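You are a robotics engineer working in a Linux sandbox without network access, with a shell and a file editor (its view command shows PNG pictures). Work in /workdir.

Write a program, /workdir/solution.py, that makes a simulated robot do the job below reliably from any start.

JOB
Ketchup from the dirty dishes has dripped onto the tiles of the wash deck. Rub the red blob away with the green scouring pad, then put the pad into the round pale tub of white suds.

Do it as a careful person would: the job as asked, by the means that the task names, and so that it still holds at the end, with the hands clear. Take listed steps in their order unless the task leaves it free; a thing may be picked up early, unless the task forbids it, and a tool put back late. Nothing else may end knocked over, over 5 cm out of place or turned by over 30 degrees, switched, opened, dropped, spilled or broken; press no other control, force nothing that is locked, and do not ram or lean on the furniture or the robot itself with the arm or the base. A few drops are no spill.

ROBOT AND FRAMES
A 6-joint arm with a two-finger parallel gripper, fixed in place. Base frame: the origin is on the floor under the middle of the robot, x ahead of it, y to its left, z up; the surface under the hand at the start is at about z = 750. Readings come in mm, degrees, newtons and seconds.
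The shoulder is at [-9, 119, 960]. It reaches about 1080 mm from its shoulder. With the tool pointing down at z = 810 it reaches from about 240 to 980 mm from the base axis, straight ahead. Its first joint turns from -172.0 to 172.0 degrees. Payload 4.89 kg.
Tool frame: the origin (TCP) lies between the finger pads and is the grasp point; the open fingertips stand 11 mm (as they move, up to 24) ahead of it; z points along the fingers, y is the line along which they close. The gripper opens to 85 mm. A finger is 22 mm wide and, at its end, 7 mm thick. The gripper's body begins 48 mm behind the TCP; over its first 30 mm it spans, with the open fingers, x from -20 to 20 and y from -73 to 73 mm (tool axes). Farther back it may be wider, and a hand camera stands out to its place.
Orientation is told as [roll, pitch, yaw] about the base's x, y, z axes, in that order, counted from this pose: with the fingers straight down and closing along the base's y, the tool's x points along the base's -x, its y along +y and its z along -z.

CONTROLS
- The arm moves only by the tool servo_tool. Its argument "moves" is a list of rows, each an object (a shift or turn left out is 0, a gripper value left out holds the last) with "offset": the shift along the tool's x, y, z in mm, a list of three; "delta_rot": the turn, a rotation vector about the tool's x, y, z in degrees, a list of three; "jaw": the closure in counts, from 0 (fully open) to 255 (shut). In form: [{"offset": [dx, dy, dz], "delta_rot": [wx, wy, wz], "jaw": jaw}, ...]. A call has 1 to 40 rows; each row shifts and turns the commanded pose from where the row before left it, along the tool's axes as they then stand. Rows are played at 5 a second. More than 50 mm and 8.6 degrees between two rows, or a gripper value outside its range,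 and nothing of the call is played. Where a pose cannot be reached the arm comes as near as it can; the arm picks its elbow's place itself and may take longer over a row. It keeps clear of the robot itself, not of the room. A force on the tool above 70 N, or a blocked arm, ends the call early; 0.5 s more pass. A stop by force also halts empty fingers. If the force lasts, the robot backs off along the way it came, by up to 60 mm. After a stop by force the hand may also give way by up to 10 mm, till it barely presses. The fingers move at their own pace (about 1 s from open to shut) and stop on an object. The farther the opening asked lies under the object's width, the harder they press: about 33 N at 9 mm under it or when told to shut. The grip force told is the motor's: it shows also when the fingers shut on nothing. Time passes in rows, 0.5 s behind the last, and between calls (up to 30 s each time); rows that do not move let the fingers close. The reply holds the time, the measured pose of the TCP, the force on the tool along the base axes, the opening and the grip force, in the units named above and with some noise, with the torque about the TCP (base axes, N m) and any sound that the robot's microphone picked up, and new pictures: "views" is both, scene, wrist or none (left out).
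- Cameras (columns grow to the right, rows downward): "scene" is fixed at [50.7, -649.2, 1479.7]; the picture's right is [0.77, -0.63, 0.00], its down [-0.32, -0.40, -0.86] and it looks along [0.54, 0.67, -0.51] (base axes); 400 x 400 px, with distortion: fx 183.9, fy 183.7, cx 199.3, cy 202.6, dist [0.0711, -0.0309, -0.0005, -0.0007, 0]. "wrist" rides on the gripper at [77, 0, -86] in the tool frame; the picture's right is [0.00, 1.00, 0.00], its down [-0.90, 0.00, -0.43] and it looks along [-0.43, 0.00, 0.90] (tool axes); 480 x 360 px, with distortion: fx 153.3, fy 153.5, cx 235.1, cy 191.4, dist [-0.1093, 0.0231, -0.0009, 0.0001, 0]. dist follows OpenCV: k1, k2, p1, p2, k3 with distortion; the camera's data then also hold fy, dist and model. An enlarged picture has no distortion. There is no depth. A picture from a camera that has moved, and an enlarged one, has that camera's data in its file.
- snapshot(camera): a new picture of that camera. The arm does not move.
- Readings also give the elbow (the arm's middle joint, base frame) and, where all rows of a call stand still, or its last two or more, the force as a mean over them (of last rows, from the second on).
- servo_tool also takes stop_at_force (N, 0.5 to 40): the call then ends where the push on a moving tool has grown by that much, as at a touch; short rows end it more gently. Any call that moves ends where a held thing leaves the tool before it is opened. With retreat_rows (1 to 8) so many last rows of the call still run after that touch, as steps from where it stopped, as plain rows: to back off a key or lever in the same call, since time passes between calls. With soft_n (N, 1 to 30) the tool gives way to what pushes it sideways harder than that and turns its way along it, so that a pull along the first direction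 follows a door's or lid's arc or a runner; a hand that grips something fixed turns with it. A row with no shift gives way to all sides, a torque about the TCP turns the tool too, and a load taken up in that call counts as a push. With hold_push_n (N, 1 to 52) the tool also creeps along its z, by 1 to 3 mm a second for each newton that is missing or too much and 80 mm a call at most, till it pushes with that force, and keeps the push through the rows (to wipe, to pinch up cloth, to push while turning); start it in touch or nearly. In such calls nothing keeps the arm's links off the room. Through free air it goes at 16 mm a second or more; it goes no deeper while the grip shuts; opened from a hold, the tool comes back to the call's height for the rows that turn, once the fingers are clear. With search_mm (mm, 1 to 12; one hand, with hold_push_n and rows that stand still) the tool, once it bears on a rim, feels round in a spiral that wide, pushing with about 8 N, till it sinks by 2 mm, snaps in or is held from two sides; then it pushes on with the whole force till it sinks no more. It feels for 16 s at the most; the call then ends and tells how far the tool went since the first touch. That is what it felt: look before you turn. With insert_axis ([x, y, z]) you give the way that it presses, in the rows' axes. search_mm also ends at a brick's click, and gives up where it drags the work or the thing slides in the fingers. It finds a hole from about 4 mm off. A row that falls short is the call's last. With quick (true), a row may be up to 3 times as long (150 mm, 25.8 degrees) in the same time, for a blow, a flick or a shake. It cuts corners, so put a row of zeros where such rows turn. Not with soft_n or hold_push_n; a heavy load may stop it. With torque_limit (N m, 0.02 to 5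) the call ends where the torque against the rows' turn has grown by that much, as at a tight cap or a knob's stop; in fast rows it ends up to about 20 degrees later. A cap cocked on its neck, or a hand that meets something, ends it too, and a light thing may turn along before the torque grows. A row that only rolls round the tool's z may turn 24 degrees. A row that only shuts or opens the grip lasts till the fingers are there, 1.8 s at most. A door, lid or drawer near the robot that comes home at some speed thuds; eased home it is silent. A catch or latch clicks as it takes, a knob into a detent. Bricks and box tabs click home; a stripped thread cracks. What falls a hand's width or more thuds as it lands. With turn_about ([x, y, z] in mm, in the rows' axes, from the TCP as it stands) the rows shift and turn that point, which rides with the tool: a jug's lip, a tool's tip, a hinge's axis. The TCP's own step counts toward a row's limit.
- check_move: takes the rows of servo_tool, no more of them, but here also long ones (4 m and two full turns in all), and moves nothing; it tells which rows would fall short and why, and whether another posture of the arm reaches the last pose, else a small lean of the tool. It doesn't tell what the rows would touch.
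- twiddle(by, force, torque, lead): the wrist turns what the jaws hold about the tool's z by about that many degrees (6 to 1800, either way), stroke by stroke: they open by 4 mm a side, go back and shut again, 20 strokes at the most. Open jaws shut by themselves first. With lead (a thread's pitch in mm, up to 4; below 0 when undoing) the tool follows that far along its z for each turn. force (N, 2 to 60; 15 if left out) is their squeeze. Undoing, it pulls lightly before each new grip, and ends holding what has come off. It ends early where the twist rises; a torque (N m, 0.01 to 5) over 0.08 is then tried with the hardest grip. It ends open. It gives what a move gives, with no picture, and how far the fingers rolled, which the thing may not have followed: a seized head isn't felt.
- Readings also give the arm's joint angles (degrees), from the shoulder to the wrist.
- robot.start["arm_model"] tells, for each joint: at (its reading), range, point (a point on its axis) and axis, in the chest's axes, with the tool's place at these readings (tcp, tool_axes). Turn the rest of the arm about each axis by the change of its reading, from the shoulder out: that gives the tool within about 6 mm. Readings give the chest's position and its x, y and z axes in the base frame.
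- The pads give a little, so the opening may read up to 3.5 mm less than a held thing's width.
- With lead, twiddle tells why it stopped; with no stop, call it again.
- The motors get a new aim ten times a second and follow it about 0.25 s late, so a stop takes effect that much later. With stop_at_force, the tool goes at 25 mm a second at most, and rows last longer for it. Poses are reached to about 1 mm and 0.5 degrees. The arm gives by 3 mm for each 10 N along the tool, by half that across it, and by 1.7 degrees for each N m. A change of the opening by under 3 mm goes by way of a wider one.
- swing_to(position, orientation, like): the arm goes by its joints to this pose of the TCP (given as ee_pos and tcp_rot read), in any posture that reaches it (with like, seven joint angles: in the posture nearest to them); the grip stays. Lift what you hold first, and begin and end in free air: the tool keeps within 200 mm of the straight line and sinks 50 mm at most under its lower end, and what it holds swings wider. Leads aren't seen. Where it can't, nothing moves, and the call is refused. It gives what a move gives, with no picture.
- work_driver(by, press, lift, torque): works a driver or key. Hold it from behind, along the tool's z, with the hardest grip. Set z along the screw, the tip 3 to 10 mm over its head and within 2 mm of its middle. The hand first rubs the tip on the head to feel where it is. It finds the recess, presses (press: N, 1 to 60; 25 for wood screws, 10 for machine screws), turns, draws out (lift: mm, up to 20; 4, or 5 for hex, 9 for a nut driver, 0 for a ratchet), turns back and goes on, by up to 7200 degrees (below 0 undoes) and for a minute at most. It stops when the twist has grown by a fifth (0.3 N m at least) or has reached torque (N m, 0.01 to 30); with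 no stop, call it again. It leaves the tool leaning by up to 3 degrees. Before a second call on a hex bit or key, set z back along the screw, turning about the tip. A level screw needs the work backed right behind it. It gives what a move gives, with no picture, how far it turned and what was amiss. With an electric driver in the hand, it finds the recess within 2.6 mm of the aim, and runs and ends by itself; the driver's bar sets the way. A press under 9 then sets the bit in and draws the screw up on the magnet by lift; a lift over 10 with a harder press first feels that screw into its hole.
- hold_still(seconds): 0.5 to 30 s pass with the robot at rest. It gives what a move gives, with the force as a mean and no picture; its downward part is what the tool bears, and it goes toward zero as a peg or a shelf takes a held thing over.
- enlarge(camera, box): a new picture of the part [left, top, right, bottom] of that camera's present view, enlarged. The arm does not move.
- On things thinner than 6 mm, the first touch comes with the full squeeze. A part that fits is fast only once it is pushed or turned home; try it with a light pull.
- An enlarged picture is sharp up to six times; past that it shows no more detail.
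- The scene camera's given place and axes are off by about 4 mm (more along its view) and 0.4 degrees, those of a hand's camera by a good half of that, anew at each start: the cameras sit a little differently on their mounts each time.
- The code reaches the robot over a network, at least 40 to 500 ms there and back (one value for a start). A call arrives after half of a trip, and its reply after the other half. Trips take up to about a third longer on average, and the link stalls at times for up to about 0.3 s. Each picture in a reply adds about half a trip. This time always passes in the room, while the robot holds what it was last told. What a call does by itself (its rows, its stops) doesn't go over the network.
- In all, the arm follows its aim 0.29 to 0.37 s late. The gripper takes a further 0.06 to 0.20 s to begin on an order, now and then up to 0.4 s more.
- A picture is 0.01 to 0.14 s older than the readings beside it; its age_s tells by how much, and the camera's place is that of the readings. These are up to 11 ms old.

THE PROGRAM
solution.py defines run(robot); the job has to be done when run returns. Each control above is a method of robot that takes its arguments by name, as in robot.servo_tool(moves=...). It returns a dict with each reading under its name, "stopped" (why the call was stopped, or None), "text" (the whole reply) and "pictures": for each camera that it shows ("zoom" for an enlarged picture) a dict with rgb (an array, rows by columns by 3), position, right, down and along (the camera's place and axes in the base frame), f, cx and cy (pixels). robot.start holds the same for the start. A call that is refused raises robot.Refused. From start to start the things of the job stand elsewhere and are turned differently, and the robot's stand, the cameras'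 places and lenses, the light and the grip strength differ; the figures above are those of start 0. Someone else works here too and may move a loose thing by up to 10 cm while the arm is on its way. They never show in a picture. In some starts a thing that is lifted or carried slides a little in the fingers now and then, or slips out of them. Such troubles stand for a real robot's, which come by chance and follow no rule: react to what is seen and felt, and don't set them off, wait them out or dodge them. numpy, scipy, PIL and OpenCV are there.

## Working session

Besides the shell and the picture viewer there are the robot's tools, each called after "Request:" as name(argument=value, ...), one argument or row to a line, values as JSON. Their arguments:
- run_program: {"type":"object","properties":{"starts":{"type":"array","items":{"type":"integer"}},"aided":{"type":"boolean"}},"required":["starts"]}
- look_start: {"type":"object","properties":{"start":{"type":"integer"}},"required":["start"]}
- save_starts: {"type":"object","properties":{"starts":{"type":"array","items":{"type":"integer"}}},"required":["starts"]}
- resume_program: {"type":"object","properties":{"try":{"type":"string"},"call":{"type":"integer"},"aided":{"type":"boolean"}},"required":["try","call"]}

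Start 0 reads:
t: 0.0
ee_pos: [373.4, 336.5, 1065.5]
tcp_rot: [0.0, 0.0, 0.0]
ft_force: [0.1, -0.2, -0.2]
torque: [-0.01, 0.02, -0.01]
gripper_width: 85.3
grip_force: 0.1
joint angles: [30.1, -6.1, 0.0, 107.1, 101.0, 90.0, 30.1]
elbow: [17.4, -16.7, 1382.7]
chest position: [0.0, 0.0, 959.9]
chest axes: [[1.0, -0.0002, 0.0], [0.0002, 1.0, 0.0], [0.0, 0.0, 1.0]]
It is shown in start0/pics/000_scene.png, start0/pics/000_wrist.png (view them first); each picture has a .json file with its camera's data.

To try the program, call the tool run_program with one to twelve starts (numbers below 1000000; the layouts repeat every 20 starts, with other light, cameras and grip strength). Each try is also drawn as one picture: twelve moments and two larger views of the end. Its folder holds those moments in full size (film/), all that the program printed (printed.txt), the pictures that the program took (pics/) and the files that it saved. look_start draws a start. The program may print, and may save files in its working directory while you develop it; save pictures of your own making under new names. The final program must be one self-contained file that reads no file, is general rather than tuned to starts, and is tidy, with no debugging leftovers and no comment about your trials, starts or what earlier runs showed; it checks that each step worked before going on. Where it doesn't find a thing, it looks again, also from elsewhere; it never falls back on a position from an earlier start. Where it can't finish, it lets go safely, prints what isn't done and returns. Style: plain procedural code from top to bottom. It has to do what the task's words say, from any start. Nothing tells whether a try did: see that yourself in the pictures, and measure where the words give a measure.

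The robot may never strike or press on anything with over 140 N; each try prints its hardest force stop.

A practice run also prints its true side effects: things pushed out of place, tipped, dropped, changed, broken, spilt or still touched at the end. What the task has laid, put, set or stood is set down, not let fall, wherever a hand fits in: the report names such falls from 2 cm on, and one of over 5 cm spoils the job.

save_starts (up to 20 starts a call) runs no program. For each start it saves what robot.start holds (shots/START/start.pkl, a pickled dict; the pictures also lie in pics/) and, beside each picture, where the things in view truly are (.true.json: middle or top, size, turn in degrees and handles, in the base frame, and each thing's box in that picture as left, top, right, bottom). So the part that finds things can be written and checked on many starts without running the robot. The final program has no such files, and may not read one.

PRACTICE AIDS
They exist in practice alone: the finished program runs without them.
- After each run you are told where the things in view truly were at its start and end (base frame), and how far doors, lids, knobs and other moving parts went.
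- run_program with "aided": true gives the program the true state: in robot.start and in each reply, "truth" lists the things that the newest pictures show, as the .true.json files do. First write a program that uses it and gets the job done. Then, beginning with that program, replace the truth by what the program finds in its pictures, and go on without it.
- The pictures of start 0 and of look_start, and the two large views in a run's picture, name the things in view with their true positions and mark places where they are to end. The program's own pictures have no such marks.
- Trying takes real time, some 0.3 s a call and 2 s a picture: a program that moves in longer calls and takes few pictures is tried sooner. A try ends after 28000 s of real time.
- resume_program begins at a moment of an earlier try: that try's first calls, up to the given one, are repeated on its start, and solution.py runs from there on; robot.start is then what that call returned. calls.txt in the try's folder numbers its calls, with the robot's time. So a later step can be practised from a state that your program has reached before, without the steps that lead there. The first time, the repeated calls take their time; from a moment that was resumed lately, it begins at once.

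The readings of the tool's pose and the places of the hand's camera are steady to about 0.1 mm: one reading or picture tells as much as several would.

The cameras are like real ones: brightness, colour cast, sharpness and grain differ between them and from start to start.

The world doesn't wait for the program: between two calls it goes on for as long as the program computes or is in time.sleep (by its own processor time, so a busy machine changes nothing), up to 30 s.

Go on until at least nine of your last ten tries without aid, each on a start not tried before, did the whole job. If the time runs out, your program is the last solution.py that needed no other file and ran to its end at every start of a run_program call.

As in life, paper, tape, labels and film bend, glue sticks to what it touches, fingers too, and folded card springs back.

```bash
cd /workdir; ls -laR . | head -50; cat start0/pics/*.json; nproc; python3 -c "import cv2,scipy,numpy;print(cv2.__version__,scipy.__version__,numpy.__version__)"
```

```text
.:
total 16
drwxr-xr-x  4 agent agent 4096 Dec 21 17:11 .
drwxr-xr-x 22 root  root  4096 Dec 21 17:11 ..
drwxr-xr-x  2 agent agent 4096 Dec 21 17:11 pics
drwxr-xr-x  3 agent agent 4096 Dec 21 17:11 start0

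./pics:
total 8
drwxr-xr-x 2 agent agent 4096 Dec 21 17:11 .
drwxr-xr-x 4 agent agent 4096 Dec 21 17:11 ..

./start0:
total 12
drwxr-xr-x 3 agent agent 4096 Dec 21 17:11 .
drwxr-xr-x 4 agent agent 4096 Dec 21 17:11 ..
drwxr-xr-x 2 agent agent 4096 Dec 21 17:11 pics

./start0/pics:
total 460
drwxr-xr-x 2 agent agent   4096 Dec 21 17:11 .
drwxr-xr-x 3 agent agent   4096 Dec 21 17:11 ..
-rw-r--r-- 1 agent agent    275 Jan  1  1970 000_scene.json
-rw-r--r-- 1 agent agent 217618 Jan  1  1970 000_scene.png
-rw-r--r-- 1 agent agent    272 Jan  1  1970 000_wrist.json
-rw-r--r-- 1 agent agent 229872 Jan  1  1970 000_wrist.png
{"position": [50.7, -649.2, 1479.7], "right": [0.7736, -0.6337, 0.0], "down": [-0.3238, -0.3952, -0.8596], "along": [0.5447, 0.665, -0.5109], "f": 183.9, "cx": 199.3, "cy": 202.6, "fy": 183.7, "dist": [0.0711, -0.0309, -0.0005, -0.0007, 0], "model": "radial", "age_s": 0.103}{"position": [296.8, 337.4, 1151.5], "right": [-0.0005, 1.0, 0.0002], "down": [0.9034, 0.0004, 0.4289], "along": [0.4289, 0.0004, -0.9034], "f": 153.3, "cx": 235.1, "cy": 191.4, "fy": 153.5, "dist": [-0.1093, 0.0231, -0.0009, 0.0001, 0], "model": "radial", "age_s": 0.103}2
4.12.0 1.16.1 2.3.5
```

View /workdir/start0/pics/000_scene.png

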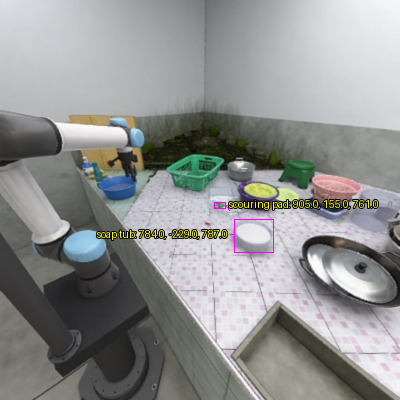

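View /workdir/start0/pics/000_wrist.png

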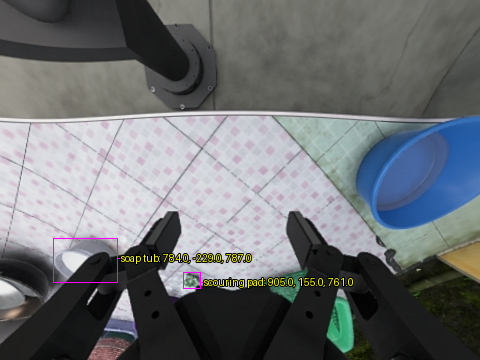

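Request:
save_starts(
  starts=[0,1,2,3,4,5,6,7,8,9,10,11,12,13,14,15,16,17,18,19],
)

```text
shots/0: start.pkl, pics/000_scene.true.json, pics/000_wrist.true.json
shots/1: start.pkl, pics/000_scene.true.json, pics/000_wrist.true.json
shots/2: start.pkl, pics/000_scene.true.json, pics/000_wrist.true.json
shots/3: start.pkl, pics/000_scene.true.json, pics/000_wrist.true.json
shots/4: start.pkl, pics/000_scene.true.json, pics/000_wrist.true.json
shots/5: start.pkl, pics/000_scene.true.json, pics/000_wrist.true.json
shots/6: start.pkl, pics/000_scene.true.json, pics/000_wrist.true.json
shots/7: start.pkl, pics/000_scene.true.json, pics/000_wrist.true.json
shots/8: start.pkl, pics/000_scene.true.json, pics/000_wrist.true.json
shots/9: start.pkl, pics/000_scene.true.json, pics/000_wrist.true.json
shots/10: start.pkl, pics/000_scene.true.json, pics/000_wrist.true.json
shots/11: start.pkl, pics/000_scene.true.json, pics/000_wrist.true.json
shots/12: start.pkl, pics/000_scene.true.json, pics/000_wrist.true.json
shots/13: start.pkl, pics/000_scene.true.json, pics/000_wrist.true.json
shots/14: start.pkl, pics/000_scene.true.json, pics/000_wrist.true.json
shots/15: start.pkl, pics/000_scene.true.json, pics/000_wrist.true.json
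shots/16: start.pkl, pics/000_scene.true.json, pics/000_wrist.true.json
shots/17: start.pkl, pics/000_scene.true.json, pics/000_wrist.true.json
shots/18: start.pkl, pics/000_scene.true.json, pics/000_wrist.true.json
shots/19: start.pkl, pics/000_scene.true.json, pics/000_wrist.true.json
```

```bash
cd /workdir; ls -R shots/0; cat shots/0/pics/*.true.json; python3 -c "
import pickle
s=pickle.load(open('shots/0/start.pkl','rb'))
for k,v in s.items():
    if k=='pictures':
        for c,p in v.items():
            print(c,{a:(b if a!='rgb' else b.shape) for a,b in p.items()})
    else: print(k,v)
"
for i in $(seq 0 19); do python3 -c "
import pickle,json
s=pickle.load(open('shots/$i/start.pkl','rb'))
print($i,s['ee_pos'],s['tcp_rot'],s['pictures']['scene']['position'],s['pictures']['scene']['f'],s['pictures']['wrist']['f'])
print('   ',json.dumps(json.load(open('shots/$i/pics/000_scene.true.json'))))
"; done
```

```text
shots/0:
pics
start.pkl

shots/0/pics:
000_scene.json
000_scene.png
000_scene.true.json
000_wrist.json
000_wrist.png
000_wrist.true.json
{"time_s": 0.0, "things": [{"name": "scouring pad", "centre": [905.0, 155.0, 761.0], "corners": [[936.0, 171.0, 758.0], [883.0, 187.0, 760.0], [858.0, 150.0, 758.0], [929.0, 122.0, 759.0]], "top_z": 775.0, "box": [214, 202, 225, 208]}, {"name": "soap tub", "centre": [784.0, -229.0, 787.0], "size": [206.0, 206.0, 75.0], "yaw": -2.0, "tilt": 0, "foot_top_z": [750.0, 825.0], "box": [234, 219, 273, 252]}]}{"time_s": 0.0, "things": [{"name": "scouring pad", "centre": [905.0, 155.0, 761.0], "corners": [[936.0, 171.0, 758.0], [883.0, 187.0, 760.0], [858.0, 150.0, 758.0], [929.0, 122.0, 759.0]], "top_z": 775.0, "box": [183, 272, 200, 288]}, {"name": "soap tub", "centre": [784.0, -229.0, 787.0], "size": [206.0, 206.0, 75.0], "yaw":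 -2.0, "tilt": 0, "foot_top_z": [750.0, 825.0], "box": [53, 238, 117, 282]}]}stopped None
text t: 0.0
ee_pos: [373.4, 336.5, 1065.5]
tcp_rot: [0.0, 0.0, 0.0]
ft_force: [0.1, -0.2, -0.2]
torque: [-0.01, 0.02, -0.01]
gripper_width: 85.3
grip_force: 0.1
joint angles: [30.1, -6.1, 0.0, 107.1, 101.0, 90.0, 30.1]
elbow: [17.4, -16.7, 1382.7]
chest position: [0.0, 0.0, 959.9]
chest axes: [[1.0, -0.0002, 0.0], [0.0002, 1.0, 0.0], [0.0, 0.0, 1.0]]
t 0.0
ee_pos [373.4, 336.5, 1065.5]
tcp_rot [0.0, 0.0, 0.0]
ft_force [0.1, -0.2, -0.2]
torque [-0.01, 0.02, -0.01]
gripper_width 85.3
grip_force 0.1
joint angles [30.1, -6.1, 0.0, 107.1, 101.0, 90.0, 30.1]
elbow [17.4, -16.7, 1382.7]
chest position [0.0, 0.0, 959.9]
chest axes [[1.0, -0.0002, 0.0], [0.0002, 1.0, 0.0], [0.0, 0.0, 1.0]]
scene {'position': array([  50.7, -649.2, 1479.7]), 'right': array([ 0.7736, -0.6337,  0.    ]), 'down': array([-0.3238, -0.3952, -0.8596]), 'along': array([ 0.5447,  0.665 , -0.5109]), 'f': 183.9, 'cx': 199.3, 'cy': 202.6, 'fy': 183.7, 'dist': array([ 0.0711, -0.0309, -0.0005, -0.0007,  0.    ]), 'model': 'radial', 'age_s': 0.103, 'rgb': (400, 400, 3)}
wrist {'position': array([ 296.8,  337.4, 1151.5]), 'right': array([-5.e-04,  1.e+00,  2.e-04]), 'down': array([9.034e-01, 4.000e-04, 4.289e-01]), 'along': array([ 4.289e-01,  4.000e-04, -9.034e-01]), 'f': 153.3, 'cx': 235.1, 'cy': 191.4, 'fy': 153.5, 'dist': array([-1.093e-01,  2.310e-02, -9.000e-04,  1.000e-04,  0.000e+00]), 'model': 'radial', 'age_s': 0.103, 'rgb': (360, 480, 3)}
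arm_model {'at': [30.08, -6.05, 0.0, 107.08, 101.0, 89.98, 30.08], 'range': [[-170.0, 170.0], [-95.0, 112.0], [0.0, 0.0], [2.0, 164.0], [-66.0, 273.0], [-170.0, 170.0], [-175.0, 175.0]], 'point': [[60.0, 0.0, 0.0], [-9.2, 119.4, 0.0], [-9.2, 119.4, 0.0], [17.7, -16.4, 422.6], [350.7, 176.4, 347.7], [287.0, 286.3, 347.7], [373.5, 336.5, 247.6]], 'axis': [[0.0, 0.0, 1.0], [-0.5012, 0.8653, 0.0], [0.0, 0.0, 0.0], [-0.5012, 0.8653, 0.0], [0.5012, -0.8653, 0.0], [-0.8653, -0.5012, 0.0004], [-0.0005, 0.0, -1.0]], 'slides': [False, False, False, False, False, False, False], 'tcp': [373.4, 336.5, 105.6], 'tool_axes': [[-1.0, 0.0, 0.0005], [0.0, 1.0, 0.0], [-0.0005, 0.0, -1.0]]}
0 [373.4, 336.5, 1065.5] [0.0, 0.0, 0.0] [  50.7 -649.2 1479.7] 183.9 153.3
    {"time_s": 0.0, "things": [{"name": "scouring pad", "centre": [905.0, 155.0, 761.0], "corners": [[936.0, 171.0, 758.0], [883.0, 187.0, 760.0], [858.0, 150.0, 758.0], [929.0, 122.0, 759.0]], "top_z": 775.0, "box": [214, 202, 225, 208]}, {"name": "soap tub", "centre": [784.0, -229.0, 787.0], "size": [206.0, 206.0, 75.0], "yaw": -2.0, "tilt": 0, "foot_top_z": [750.0, 825.0], "box": [234, 219, 273, 252]}]}
1 [532.3, -183.4, 1091.0] [0.0, 0.0, 0.0] [ 400.6  649.  1319.9] 199.2 153.3
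    {"time_s": 0.0, "things": [{"name": "scouring pad", "centre": [905.0, 205.0, 761.0], "corners": [[936.0, 221.0, 758.0], [883.0, 237.0, 760.0], [858.0, 200.0, 758.0], [929.0, 172.0, 759.0]], "top_z": 775.0, "box": [137, 268, 157, 285]}, {"name": "soap tub", "centre": [884.0, -54.0, 787.0], "size": [206.0, 206.0, 75.0], "yaw": -96.0, "tilt": 0, "foot_top_z": [750.0, 825.0], "box": [165, 225, 208, 258]}]}
2 [499.1, -187.1, 1106.1] [0.0, 0.0, 0.0] [  50.8  649.3 1319.8] 176.8 153.3
    {"time_s": 0.0, "things": [{"name": "scouring pad", "centre": [905.0, 205.0, 761.0], "corners": [[936.0, 221.0, 758.0], [883.0, 237.0, 760.0], [858.0, 200.0, 758.0], [929.0, 172.0, 759.0]], "top_z": 775.0, "box": [161, 210, 172, 218]}, {"name": "soap tub", "centre": [818.0, -130.0, 787.0], "size": [206.0, 206.0, 75.0], "yaw": 16.0, "tilt": 0, "foot_top_z": [750.0, 825.0], "box": [200, 189, 231, 210]}]}
3 [541.9, -144.8, 1144.2] [0.0, -0.1, 0.0] [  51.  -499.5 1319.8] 175.8 153.3
    {"time_s": 0.0, "things": [{"name": "scouring pad", "centre": [905.0, 205.0, 761.0], "corners": [[936.0, 221.0, 758.0], [883.0, 237.0, 760.0], [858.0, 200.0, 758.0], [929.0, 172.0, 759.0]], "top_z": 775.0, "box": [155, 212, 167, 219]}, {"name": "soap tub", "centre": [799.0, -122.0, 787.0], "size": [206.0, 206.0, 75.0], "yaw": 174.0, "tilt": 0, "foot_top_z": [750.0, 825.0], "box": [177, 216, 215, 245]}]}
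4 [567.2, -106.7, 1135.7] [0.0, 0.0, 0.0] [ 220.3  649.1 1479.5] 176.1 153.3
    {"time_s": 0.0, "things": [{"name": "scouring pad", "centre": [905.0, 155.0, 761.0], "corners": [[936.0, 171.0, 758.0], [883.0, 187.0, 760.0], [858.0, 150.0, 758.0], [929.0, 122.0, 759.0]], "top_z": 775.0, "box": [106, 211, 120, 222]}, {"name": "soap tub", "centre": [793.0, -169.0, 787.0], "size": [206.0, 206.0, 75.0], "yaw": -119.0, "tilt": 0, "foot_top_z": [750.0, 825.0], "box": [142, 171, 174, 196]}]}
5 [570.1, 99.3, 1135.1] [0.0, -0.1, 0.0] [ 400.1 -648.9 1479.7] 177.0 153.3
    {"time_s": 0.0, "things": [{"name": "scouring pad", "centre": [905.0, 205.0, 761.0], "corners": [[936.0, 221.0, 758.0], [883.0, 237.0, 760.0], [858.0, 200.0, 758.0], [929.0, 172.0, 759.0]], "top_z": 775.0, "box": [255, 233, 269, 240]}, {"name": "soap tub", "centre": [813.0, -148.0, 787.0], "size": [206.0, 206.0, 75.0], "yaw": -152.0, "tilt": 0, "foot_top_z": [750.0, 825.0], "box": [255, 259, 307, 307]}]}
6 [396.3, 456.1, 1044.2] [0.0, 0.0, 0.0] [ 400.6 -499.  1319.8] 176.6 153.3
    {"time_s": 0.0, "things": [{"name": "scouring pad", "centre": [955.0, 255.0, 761.0], "corners": [[986.0, 271.0, 758.0], [933.0, 287.0, 760.0], [908.0, 250.0, 758.0], [979.0, 222.0, 759.0]], "top_z": 775.0, "box": [203, 219, 217, 227]}, {"name": "soap tub", "centre": [780.0, -58.0, 787.0], "size": [206.0, 206.0, 75.0], "yaw": -102.0, "tilt": 0, "foot_top_z": [750.0, 825.0], "box": [196, 239, 246, 285]}]}
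7 [409.3, 199.6, 1087.8] [0.0, -0.1, 0.0] [ 220.3 -649.  1319.7] 176.8 153.3
    {"time_s": 0.0, "things": [{"name": "scouring pad", "centre": [905.0, 255.0, 761.0], "corners": [[936.0, 271.0, 758.0], [883.0, 287.0, 760.0], [858.0, 250.0, 758.0], [929.0, 222.0, 759.0]], "top_z": 775.0, "box": [256, 190, 270, 197]}, {"name": "soap tub", "centre": [861.0, -104.0, 787.0], "size": [206.0, 206.0, 75.0], "yaw": 22.0, "tilt": 0, "foot_top_z": [750.0, 825.0], "box": [276, 206, 326, 242]}]}
8 [391.4, -235.0, 1080.2] [0.0, 0.0, 0.0] [  50.7  649.2 1319.7] 180.2 153.3
    {"time_s": 0.0, "things": [{"name": "scouring pad", "centre": [905.0, 155.0, 761.0], "corners": [[936.0, 171.0, 758.0], [883.0, 187.0, 760.0], [858.0, 150.0, 758.0], [929.0, 122.0, 759.0]], "top_z": 775.0, "box": [135, 196, 148, 205]}, {"name": "soap tub", "centre": [748.0, -142.0, 787.0], "size": [206.0, 206.0, 75.0], "yaw": 89.0, "tilt": 0, "foot_top_z": [750.0, 825.0], "box": [178, 175, 210, 197]}]}
9 [316.2, 303.5, 1140.1] [0.0, 0.0, 0.0] [ 220.4 -498.8 1320.2] 175.7 153.3
    {"time_s": 0.0, "things": [{"name": "scouring pad", "centre": [955.0, 205.0, 761.0], "corners": [[986.0, 221.0, 758.0], [933.0, 237.0, 760.0], [908.0, 200.0, 758.0], [979.0, 172.0, 759.0]], "top_z": 775.0, "box": [275, 277, 292, 286]}, {"name": "soap tub", "centre": [912.0, -57.0, 787.0], "size": [206.0, 206.0, 75.0], "yaw": -2.0, "tilt": 0, "foot_top_z": [750.0, 825.0], "box": [297, 289, 364, 342]}]}
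10 [575.3, -225.9, 1050.2] [0.0, 0.0, 0.0] [  51.   499.5 1319.9] 183.8 153.3
    {"time_s": 0.0, "things": [{"name": "scouring pad", "centre": [955.0, 255.0, 761.0], "corners": [[986.0, 271.0, 758.0], [933.0, 287.0, 760.0], [908.0, 250.0, 758.0], [979.0, 222.0, 759.0]], "top_z": 775.0, "box": [160, 234, 171, 244]}, {"name": "soap tub", "centre": [854.0, -52.0, 787.0], "size": [206.0, 206.0, 75.0], "yaw": 107.0, "tilt": 0, "foot_top_z": [750.0, 825.0], "box": [203, 218, 239, 244]}]}
11 [430.3, -100.9, 1042.8] [0.0, 0.0, 0.0] [  50.6 -649.4 1479.4] 176.6 153.3
    {"time_s": 0.0, "things": [{"name": "scouring pad", "centre": [955.0, 205.0, 761.0], "corners": [[986.0, 221.0, 758.0], [933.0, 237.0, 760.0], [908.0, 200.0, 758.0], [979.0, 172.0, 759.0]], "top_z": 775.0, "box": [197, 128, 208, 135]}, {"name": "soap tub", "centre": [913.0, -44.0, 787.0], "size": [206.0, 206.0, 75.0], "yaw": 87.0, "tilt": 0, "foot_top_z": [750.0, 825.0], "box": [209, 131, 242, 157]}]}
12 [509.1, 149.5, 1082.9] [0.0, 0.0, 0.0] [ 400.4 -649.1 1319.6] 184.8 153.3
    {"time_s": 0.0, "things": [{"name": "scouring pad", "centre": [905.0, 155.0, 761.0], "corners": [[936.0, 171.0, 758.0], [883.0, 187.0, 760.0], [858.0, 150.0, 758.0], [929.0, 122.0, 759.0]], "top_z": 775.0, "box": [221, 173, 235, 180]}, {"name": "soap tub", "centre": [746.0, -152.0, 787.0], "size": [206.0, 206.0, 75.0], "yaw": 169.0, "tilt": 0, "foot_top_z": [750.0, 825.0], "box": [207, 192, 257, 233]}]}
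13 [567.4, 60.3, 1069.9] [0.0, 0.0, 0.0] [ 400.7  499.1 1319.8] 194.3 153.3
    {"time_s": 0.0, "things": [{"name": "scouring pad", "centre": [955.0, 255.0, 761.0], "corners": [[986.0, 271.0, 758.0], [933.0, 287.0, 760.0], [908.0, 250.0, 758.0], [979.0, 222.0, 759.0]], "top_z": 775.0, "box": [119, 266, 140, 284]}, {"name": "soap tub", "centre": [905.0, -82.0, 787.0], "size": [206.0, 206.0, 75.0], "yaw": -72.0, "tilt": 0, "foot_top_z": [750.0, 825.0], "box": [177, 216, 220, 251]}]}
14 [432.1, 422.4, 1129.6] [0.0, 0.0, 0.0] [  50.8 -649.4 1479.6] 176.2 153.3
    {"time_s": 0.0, "things": [{"name": "scouring pad", "centre": [905.0, 155.0, 761.0], "corners": [[936.0, 171.0, 758.0], [883.0, 187.0, 760.0], [858.0, 150.0, 758.0], [929.0, 122.0, 759.0]], "top_z": 775.0, "box": [191, 189, 201, 196]}, {"name": "soap tub", "centre": [732.0, -175.0, 787.0], "size": [206.0, 206.0, 75.0], "yaw": -113.0, "tilt": 0, "foot_top_z": [750.0, 825.0], "box": [199, 204, 234, 233]}]}
15 [492.4, -156.5, 1100.1] [0.0, 0.0, 0.0] [ 400.2 -648.9 1319.7] 177.3 153.3
    {"time_s": 0.0, "things": [{"name": "scouring pad", "centre": [905.0, 205.0, 761.0], "corners": [[936.0, 221.0, 758.0], [883.0, 237.0, 760.0], [858.0, 200.0, 758.0], [929.0, 172.0, 759.0]], "top_z": 775.0, "box": [244, 204, 259, 210]}, {"name": "soap tub", "centre": [748.0, -177.0, 787.0], "size": [206.0, 206.0, 75.0], "yaw": -94.0, "tilt": 0, "foot_top_z": [750.0, 825.0], "box": [235, 230, 291, 277]}]}
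16 [416.3, -149.4, 1074.0] [0.0, 0.0, 0.0] [  50.6  649.3 1479.5] 204.2 153.3
    {"time_s": 0.0, "things": [{"name": "scouring pad", "centre": [905.0, 255.0, 761.0], "corners": [[936.0, 271.0, 758.0], [883.0, 287.0, 760.0], [858.0, 250.0, 758.0], [929.0, 222.0, 759.0]], "top_z": 775.0, "box": [108, 182, 122, 193]}, {"name": "soap tub", "centre": [852.0, -85.0, 787.0], "size": [206.0, 206.0, 75.0], "yaw": 26.0, "tilt": 0, "foot_top_z": [750.0, 825.0], "box": [148, 143, 183, 171]}]}
17 [629.1, 109.6, 1072.9] [0.0, 0.0, 0.0] [  50.7  499.1 1320. ] 194.7 153.3
    {"time_s": 0.0, "things": [{"name": "scouring pad", "centre": [905.0, 205.0, 761.0], "corners": [[936.0, 221.0, 758.0], [883.0, 237.0, 760.0], [858.0, 200.0, 758.0], [929.0, 172.0, 759.0]], "top_z": 775.0, "box": [85, 279, 103, 292]}, {"name": "soap tub", "centre": [872.0, -163.0, 787.0], "size": [206.0, 206.0, 75.0], "yaw": 107.0, "tilt": 0, "foot_top_z": [750.0, 825.0], "box": [145, 238, 181, 265]}]}
18 [368.6, -301.1, 1047.7] [0.0, 0.0, 0.0] [ 220.5  499.1 1319.7] 186.5 153.3
    {"time_s": 0.0, "things": [{"name": "scouring pad", "centre": [905.0, 205.0, 761.0], "corners": [[936.0, 221.0, 758.0], [883.0, 237.0, 760.0], [858.0, 200.0, 758.0], [929.0, 172.0, 759.0]], "top_z": 775.0, "box": [88, 240, 107, 256]}, {"name": "soap tub", "centre": [852.0, -116.0, 787.0], "size": [206.0, 206.0, 75.0], "yaw": -93.0, "tilt": 0, "foot_top_z": [750.0, 825.0], "box": [138, 198, 178, 227]}]}
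19 [571.0, 53.5, 1117.2] [0.0, 0.0, 0.0] [ 220.7  649.1 1319.8] 188.6 153.3
    {"time_s": 0.0, "things": [{"name": "scouring pad", "centre": [905.0, 155.0, 761.0], "corners": [[936.0, 171.0, 758.0], [883.0, 187.0, 760.0], [858.0, 150.0, 758.0], [929.0, 122.0, 759.0]], "top_z": 775.0, "box": [146, 228, 161, 240]}, {"name": "soap tub", "centre": [865.0, -212.0, 787.0], "size": [206.0, 206.0, 75.0], "yaw": -172.0, "tilt": 0, "foot_top_z": [750.0, 825.0], "box": [186, 194, 219, 218]}]}
```

```bash
cd /workdir; mkdir -p v; python3 -c "
import pickle,cv2,numpy as np
S=[pickle.load(open(f'shots/{i}/start.pkl','rb')) for i in range(20)]
for k in range(2):
    ims=[s['pictures']['scene']['rgb'] for s in S[k*10:k*10+10]]+[np.zeros((400,400,3),np.uint8)]*2
    cv2.imwrite(f'v/sc{k}.png',np.vstack([np.hstack(ims[r*4:r*4+4]) for r in range(3)])[...,::-1])
    ims=[s['pictures']['wrist']['rgb'] for s in S[k*10:k*10+10]]+[np.zeros((360,480,3),np.uint8)]*2
    cv2.imwrite(f'v/wr{k}.png',np.vstack([np.hstack(ims[r*4:r*4+4]) for r in range(3)])[...,::-1])
"
```

```text
(no output)
```

View /workdir/v/sc0.png

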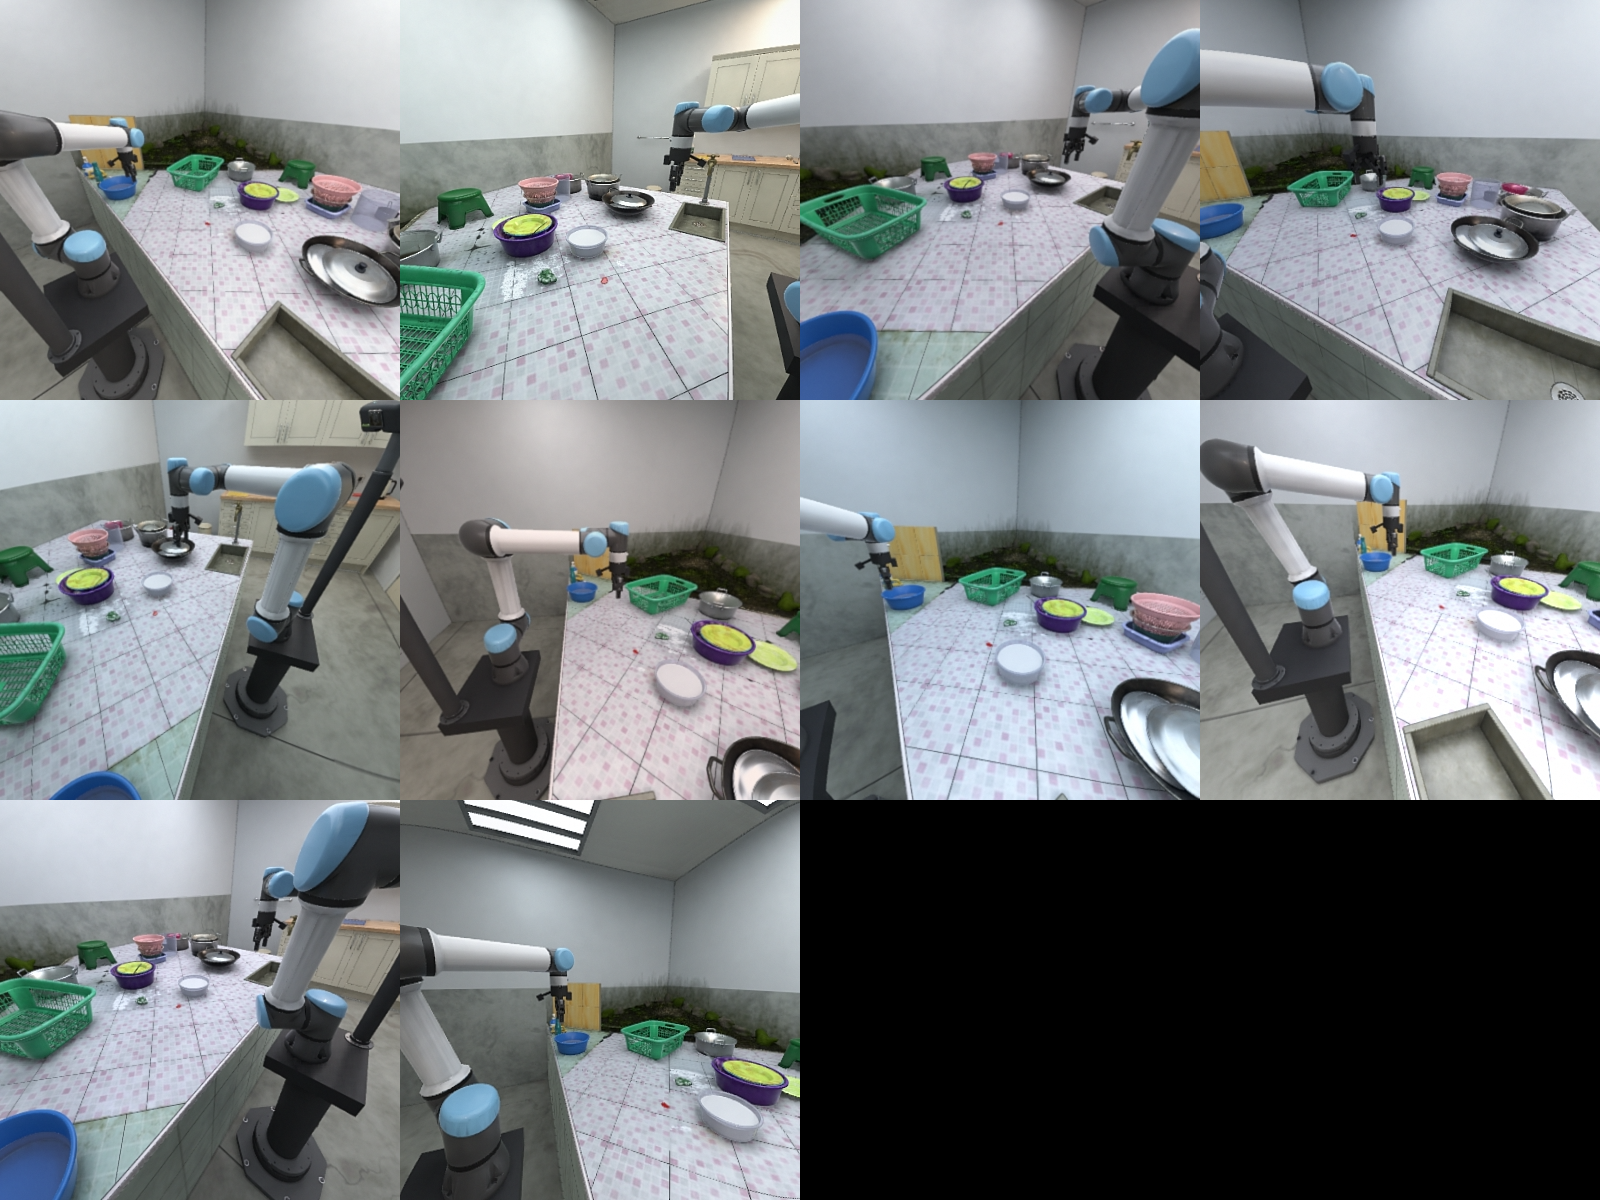

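View /workdir/v/sc1.png

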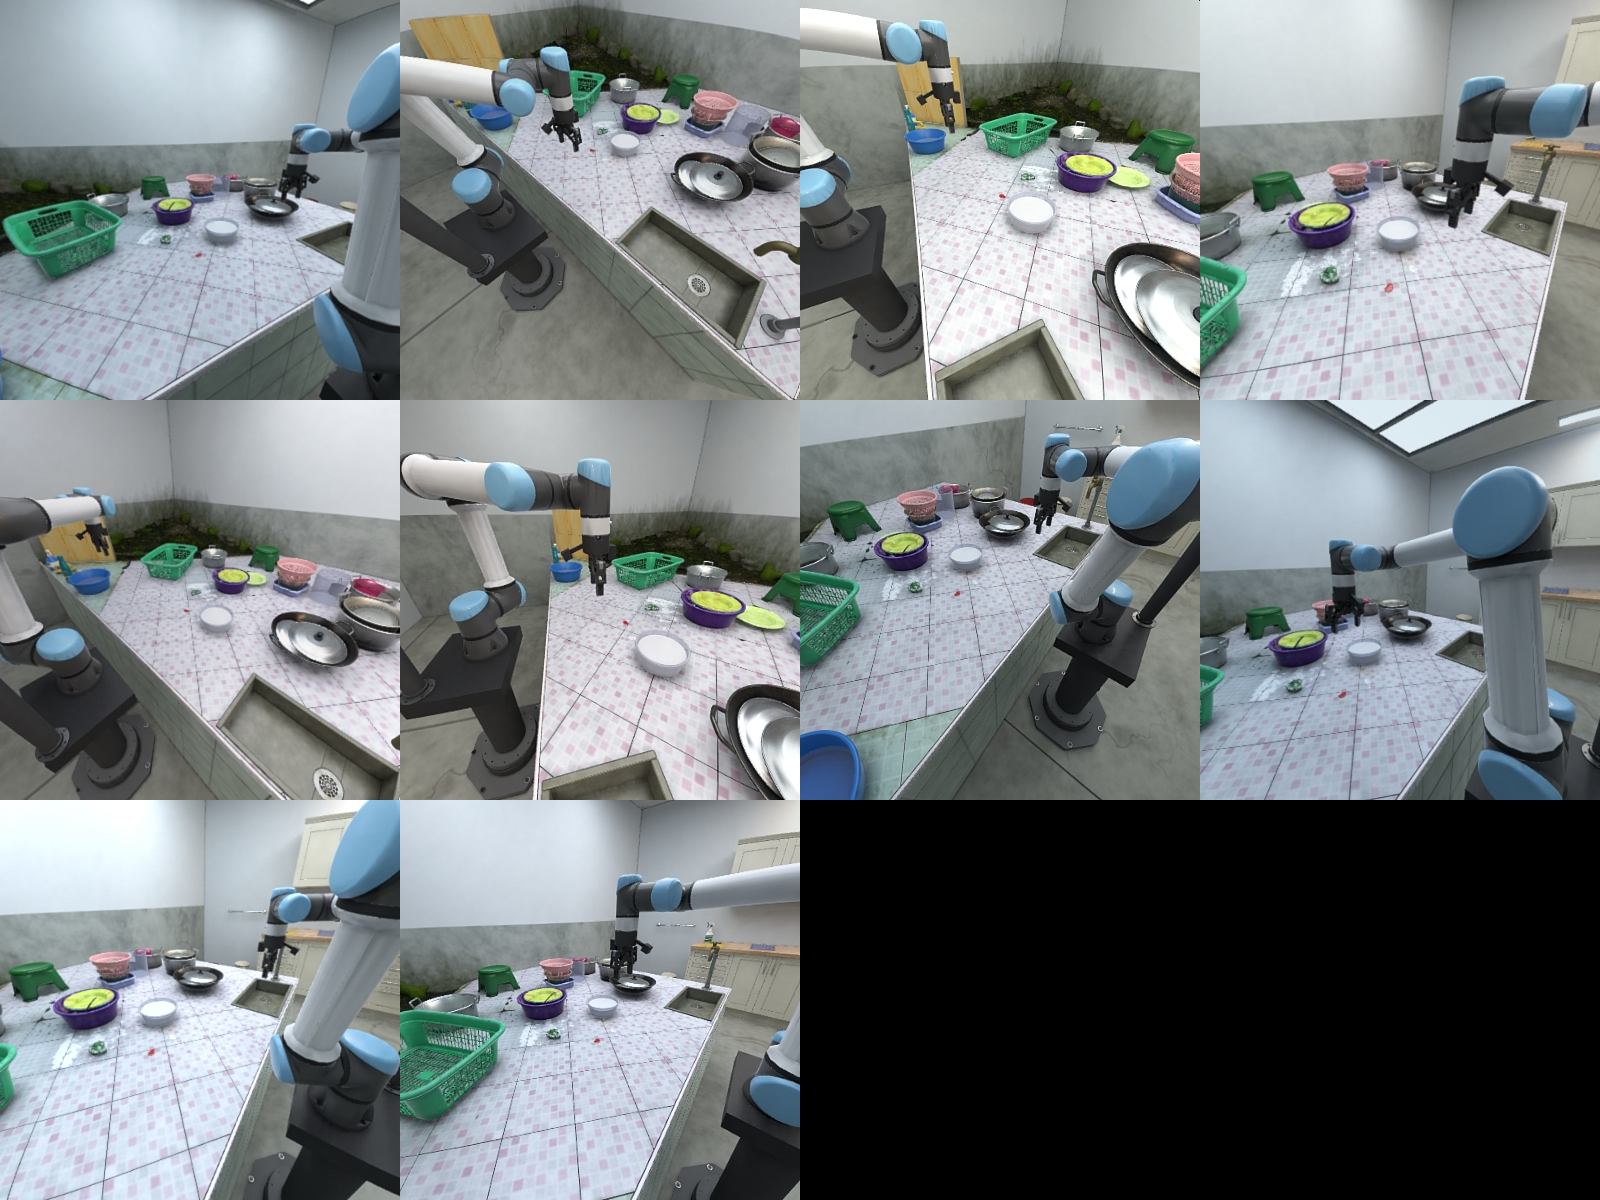

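View /workdir/v/wr0.png

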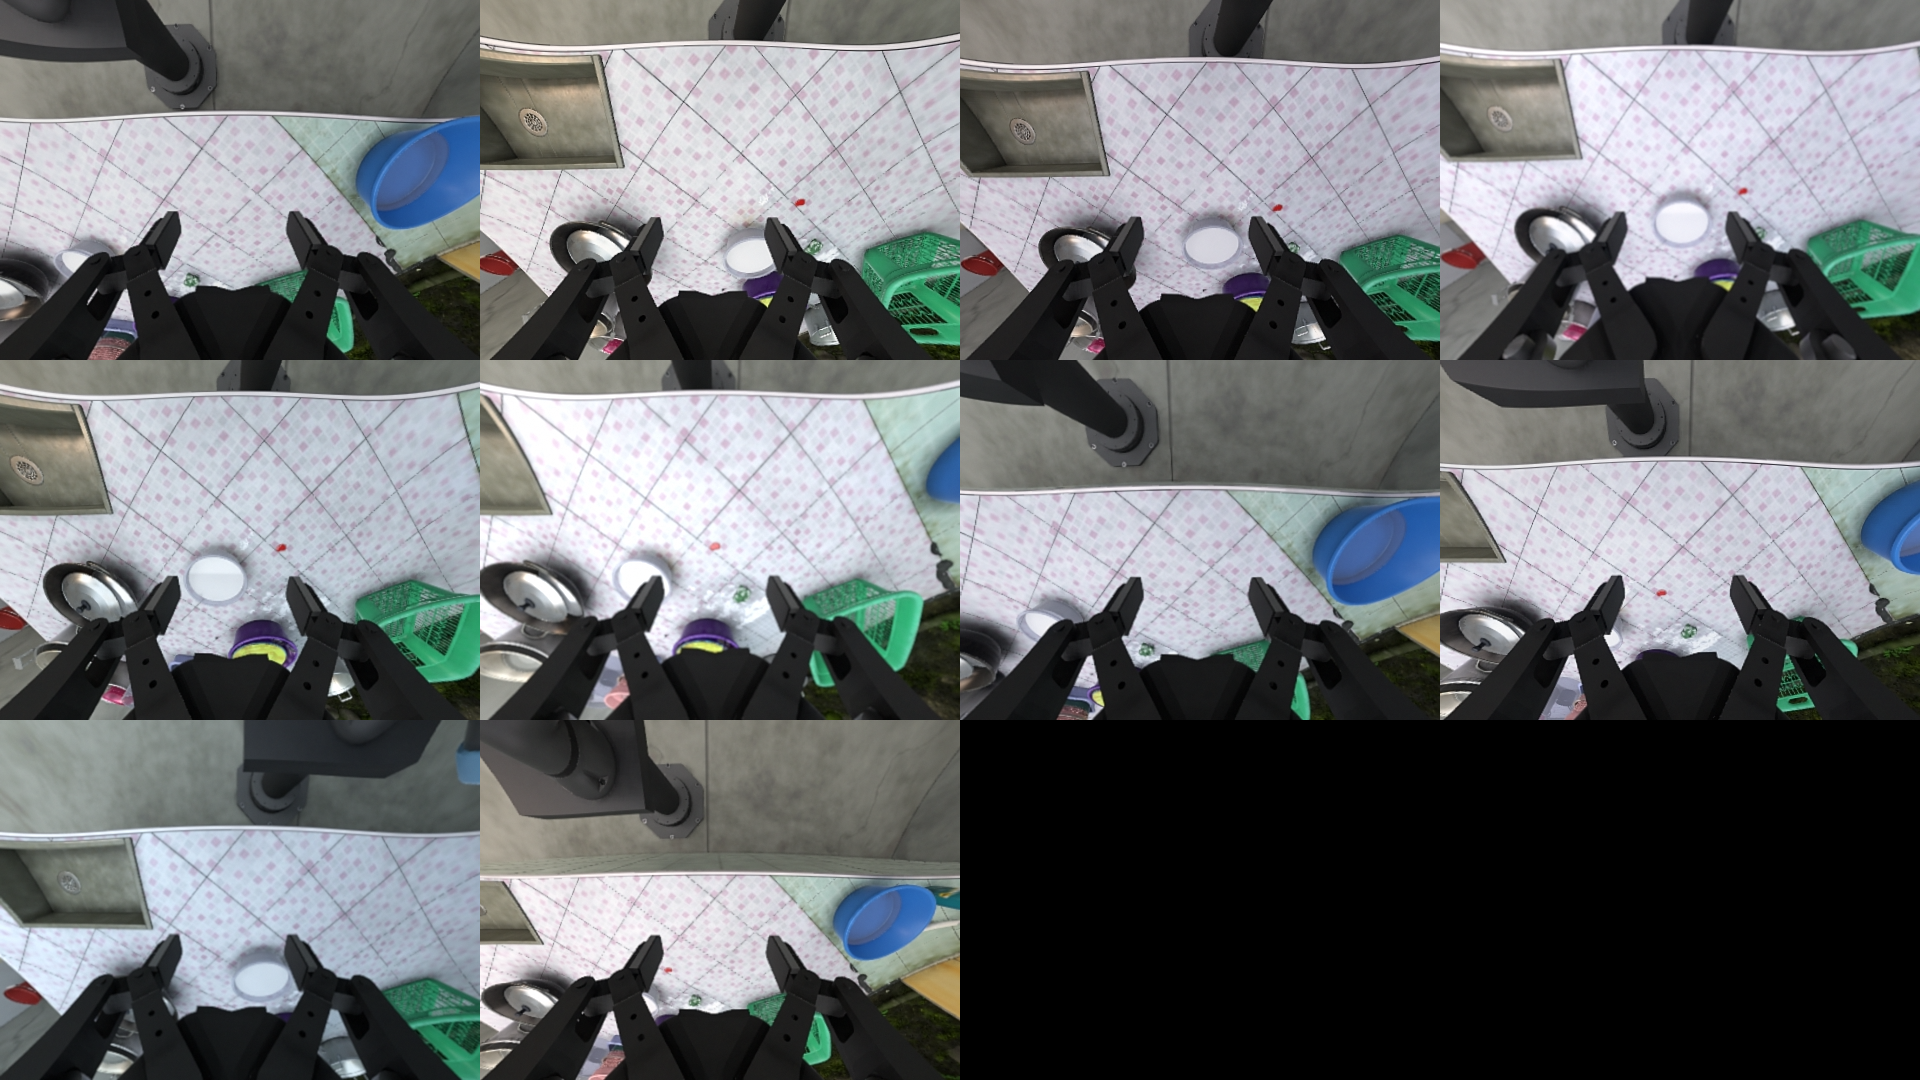

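```bash
cd /workdir; cat > lib_dev.py <<'EOF'
import numpy as np, cv2, pickle
from scipy.spatial.transform import Rotation as Rot
R0=np.diag([-1.,1.,-1.])
def pose(r):
    return np.array(r['ee_pos'],float), Rot.from_euler('xyz',r['tcp_rot'],degrees=True).as_matrix()@R0
def ori(yaw=0,lean=0,lean_dir=0):
    ax=np.array([np.sin(np.radians(lean_dir)),-np.cos(np.radians(lean_dir)),0])
    return Rot.from_rotvec(ax*np.radians(lean)).as_matrix()@Rot.from_euler('z',yaw,degrees=True).as_matrix()@R0
def rows_to(p,R,p1,R1,step=40,turn=7,jaw=None):
    rv=Rot.from_matrix(R.T@R1).as_rotvec()
    n=max(1,int(np.ceil(max(np.linalg.norm(p1-p)/step,np.degrees(np.linalg.norm(rv))/turn))))
    out=[]
    for i in range(n):
        Ri=R@Rot.from_rotvec(rv*i/n).as_matrix()
        row={'offset':(Ri.T@(p1-p)/n).tolist(),'delta_rot':np.degrees(rv/n).tolist()}
        if jaw is not None: row['jaw']=jaw
        out.append(row)
    return out
EOF
cat lib_dev.py > solution.py; cat >> solution.py <<'EOF'
def run(robot):
    r=robot.start
    T={t['name']:t for t in (r['truth'] if isinstance(r['truth'],list) else r['truth']['things'])}
    print(r['truth'])
    log=[]
    def go(p1,R1,views='wrist',**k):
        nonlocal r
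        p,R=pose(r)
        r=robot.servo_tool(moves=rows_to(p,R,np.array(p1,float),R1)+[{}]*2,views=views,**k)
        print(r['text']); log.append(r)
    c=np.array(T['scouring pad']['centre'])
    go([760,60,1000],ori())
    go([c[0]-40,c[1]-10,900],ori())
    z=robot.enlarge(camera='wrist',box=[175,130,295,220]); log.append(z); print(z['text'])
    go([c[0]-10,c[1],830],ori())
    z=robot.enlarge(camera='wrist',box=[175,130,295,220]); log.append(z)
    b=T['scouring pad']['box']
    p,R=pose(r)
    for yaw in (0,45,90,-45,-90):
      for d in (0,40,80):
        print(yaw,d,robot.check_move(moves=rows_to(p,R,np.array([c[0]+d,c[1],770]),ori(yaw),1000,360))['text'])
    go([740,60,860],ori())
    z=robot.enlarge(camera='wrist',box=[115,60,355,240]); log.append(z)
    t=np.array(T['soap tub']['centre'])
    go([740,60,930],ori())
    go([t[0],t[1],930],ori(),views='both')
    z=robot.enlarge(camera='scene',box=[190,180,290,260]); log.append(z)
    z=robot.enlarge(camera='scene',box=[195,190,245,230]); log.append(z)
    pickle.dump(log,open('log.pkl','wb'))
EOF
```

```text
(no output)
```

Request:
run_program(
  starts=[0],
  aided=true,
)

```text
start 0: the program crashed; ended at 9 s after 5 calls; force stops 0; side effects: none; picture: runs/002_start0/film.png
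truly, at the start (base frame, mm): scouring pad middle [905.0, 155.0, 761.0]; soap tub middle [784.0, -229.0, 787.0], turned -2.0 degrees
truly, at the end (base frame, mm): scouring pad middle [905.0, 155.0, 761.0]; soap tub middle [784.0, -229.0, 787.0], turned -2.0 degrees; ladle middle [1074.0, 90.0, 854.0], turned -84.0 degrees; wash basin middle [1160.0, 13.0, 805.0], turned -90.0 degrees; deep plate middle [1169.0, -2.0, 844.0], turned -90.0 degrees; deep plate middle [1169.0, -2.0, 848.0], turned -79.0 degrees; mixing bowl middle [1169.0, -2.0, 803.0], turned -90.0 degrees
[{'name': 'scouring pad', 'centre': [905.0, 155.0, 761.0], 'corners': [[936.0, 171.0, 758.0], [883.0, 187.0, 760.0], [858.0, 150.0, 758.0], [929.0, 122.0, 759.0]], 'top_z': 775.0}, {'name': 'soap tub', 'centre': [784.0, -229.0, 787.0], 'size': [206.0, 206.0, 75.0], 'yaw': -2.0, 'tilt': 0, 'foot_top_z': [750.0, 825.0]}]
t: 3.6
ee_pos: [760.3, 58.2, 998.5]
tcp_rot: [0.0, 0.0, 0.0]
ft_force: [0.4, -0.4, 0.9]
mean force: [0.6, -0.16, -0.07]
torque: [0.04, 0.0, -0.02]
gripper_width: 85.3
grip_force: 0.0
joint angles: [-6.2, 29.4, 0.0, 73.9, 103.2, 90.0, -6.2]
elbow: [268.4, -13.7, 1328.8]
joints allow a turn about the tool's z of: [180.0, -160.0]
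chest position: [0.0, 0.0, 959.9]
chest axes: [[1.0, 0.0, 0.0], [0.0, 1.0, 0.0], [0.0, 0.0, 1.0]]
t: 6.0
ee_pos: [864.3, 148.0, 900.8]
tcp_rot: [0.0, 0.0, 0.0]
ft_force: [0.6, -0.3, -1.0]
mean force: [0.72, 0.42, -0.09]
torque: [0.01, 0.01, -0.04]
gripper_width: 85.3
grip_force: 0.2
joint angles: [1.0, 50.0, 0.0, 53.4, 103.3, 90.0, 1.0]
elbow: [385.2, 11.1, 1233.5]
joints allow a turn about the tool's z of: [170.0, -170.0]
chest position: [0.0, 0.0, 959.9]
chest axes: [[1.0, 0.0, 0.0], [0.0, 1.0, 0.0], [0.0, 0.0, 1.0]]
3.87 times; it has an f, cx and cy of its own
t: 8.1
ee_pos: [893.8, 155.6, 831.5]
tcp_rot: [0.0, 0.0, 0.0]
ft_force: [0.4, 0.9, 0.0]
mean force: [0.5, 0.28, -0.02]
torque: [0.0, 0.01, 0.01]
gripper_width: 85.3
grip_force: 0.2
joint angles: [1.5, 58.3, 0.0, 48.0, 106.2, 90.0, 1.5]
elbow: [419.1, 13.0, 1180.3]
joints allow a turn about the tool's z of: [170.0, -170.0]
chest position: [0.0, 0.0, 959.9]
chest axes: [[1.0, 0.0, 0.0], [0.0, 1.0, 0.0], [0.0, 0.0, 1.0]]
Traceback (most recent call last):
  File "solution.py", line 35, in run
    b=T['scouring pad']['box']
      ~~~~~~~~~~~~~~~~~^^^^^^^
KeyError: 'box'
```

```bash
cd /workdir; sed -i "/\['box'\]/d" solution.py; ls -R runs/002_start0
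```

```text
runs/002_start0:
calls.txt
film
film.png
pics
printed.txt
solution.py

runs/002_start0/film:
00_0s.png
01_0s.png
02_0s.png
03_6s.png
04_6s.png
05_6s.png
06_6s.png
07_6s.png
08_6s.png
09_9s.png
10_9s.png
11_9s.png

runs/002_start0/pics:
000_scene.json
000_scene.png
000_wrist.json
000_wrist.png
001_wrist.json
001_wrist.png
002_wrist.json
002_wrist.png
004_zoom.json
004_zoom.png
005_wrist.json
005_wrist.png
006_zoom.json
006_zoom.png
```

Request:
run_program(
  starts=[0],
  aided=true,
)

```text
start 0: the program ran to its end; ended at 20 s after 26 calls; force stops 0; side effects: none; picture: runs/003_start0/film.png
truly, at the start (base frame, mm): scouring pad middle [905.0, 155.0, 761.0]; soap tub middle [784.0, -229.0, 787.0], turned -2.0 degrees
truly, at the end (base frame, mm): scouring pad middle [905.0, 155.0, 761.0]; soap tub middle [784.0, -229.0, 787.0], turned -2.0 degrees; domed lid middle [893.0, -591.0, 803.0], turned -90.0 degrees; wok middle [893.0, -630.0, 810.0], turned -33.0 degrees
ry row is in reach
45 40 every row is in reach
45 80 would fall short: row 1 (row 1: joint 3 at its end (1 is at the shoulder); short by 15.0 mm and 6.0 degrees; no clear posture reaches the last pose from here; it does with the tool turned by [21.0, -21.0, 0.0] degrees about the base axes)
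90 0 every row is in reach
90 40 every row is in reach
90 80 would fall short: row 1 (row 1: joint 3 at its end (1 is at the shoulder); short by 14.0 mm and 11.0 degrees; no clear posture reaches the last pose from here; it does with the tool turned by [0.0, -30.0, 0.0] degrees about the base axes)
-45 0 every row is in reach
-45 40 every row is in reach
-45 80 would fall short: row 1 (row 1: joint 3 at its end (1 is at the shoulder); short by 15.0 mm and 6.0 degrees; no clear posture reaches the last pose from here; it does with the tool turned by [21.0, -21.0, 0.0] degrees about the base axes)
-90 0 every row is in reach
-90 40 every row is in reach
-90 80 would fall short: row 1 (row 1: joint 3 at its end (1 is at the shoulder); short by 14.0 mm and 11.0 degrees; no clear posture reaches the last pose from here; it does with the tool turned by [21.0, -21.0, 0.0] degrees about the base axes)
t: 13.8
ee_pos: [741.3, 58.6, 857.5]
tcp_rot: [0.0, 0.0, 0.0]
ft_force: [-0.7, 0.0, 0.1]
mean force: [-0.69, -0.62, -0.02]
torque: [-0.01, -0.03, -0.01]
gripper_width: 85.3
grip_force: 0.1
joint angles: [-6.4, 34.4, 0.0, 88.2, 122.5, 90.0, -6.4]
elbow: [298.1, -20.2, 1311.3]
joints allow a turn about the tool's z of: [180.0, -160.0]
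chest position: [0.0, 0.0, 959.9]
chest axes: [[1.0, 0.0, 0.0], [0.0, 1.0, 0.0], [0.0, 0.0, 1.0]]
t: 15.9
ee_pos: [740.2, 59.4, 931.0]
tcp_rot: [0.0, 0.0, 0.0]
ft_force: [-0.1, 0.3, -0.2]
mean force: [-0.57, 0.24, 0.46]
torque: [0.02, 0.01, -0.01]
gripper_width: 85.3
grip_force: 0.0
joint angles: [-6.3, 29.6, 0.0, 83.9, 113.5, 90.0, -6.3]
elbow: [269.4, -15.2, 1328.9]
joints allow a turn about the tool's z of: [180.0, -160.0]
chest position: [0.0, 0.0, 959.9]
chest axes: [[1.0, 0.0, 0.0], [0.0, 1.0, 0.0], [0.0, 0.0, 1.0]]
t: 18.9
ee_pos: [781.5, -228.2, 928.7]
tcp_rot: [0.0, 0.0, 0.0]
ft_force: [0.2, 0.4, 0.3]
mean force: [0.3, -0.42, 0.13]
torque: [-0.01, 0.01, 0.0]
gripper_width: 85.3
grip_force: 0.0
joint angles: [-27.8, 39.6, 0.0, 67.8, 107.3, 90.0, -27.7]
elbow: [301.9, -118.6, 1289.7]
joints allow a turn about the tool's z of: [200.0, -140.0]
chest position: [0.0, 0.0, 959.9]
chest axes: [[1.0, -0.0001, 0.0], [0.0001, 1.0, 0.0], [0.0, 0.0, 1.0]]
```

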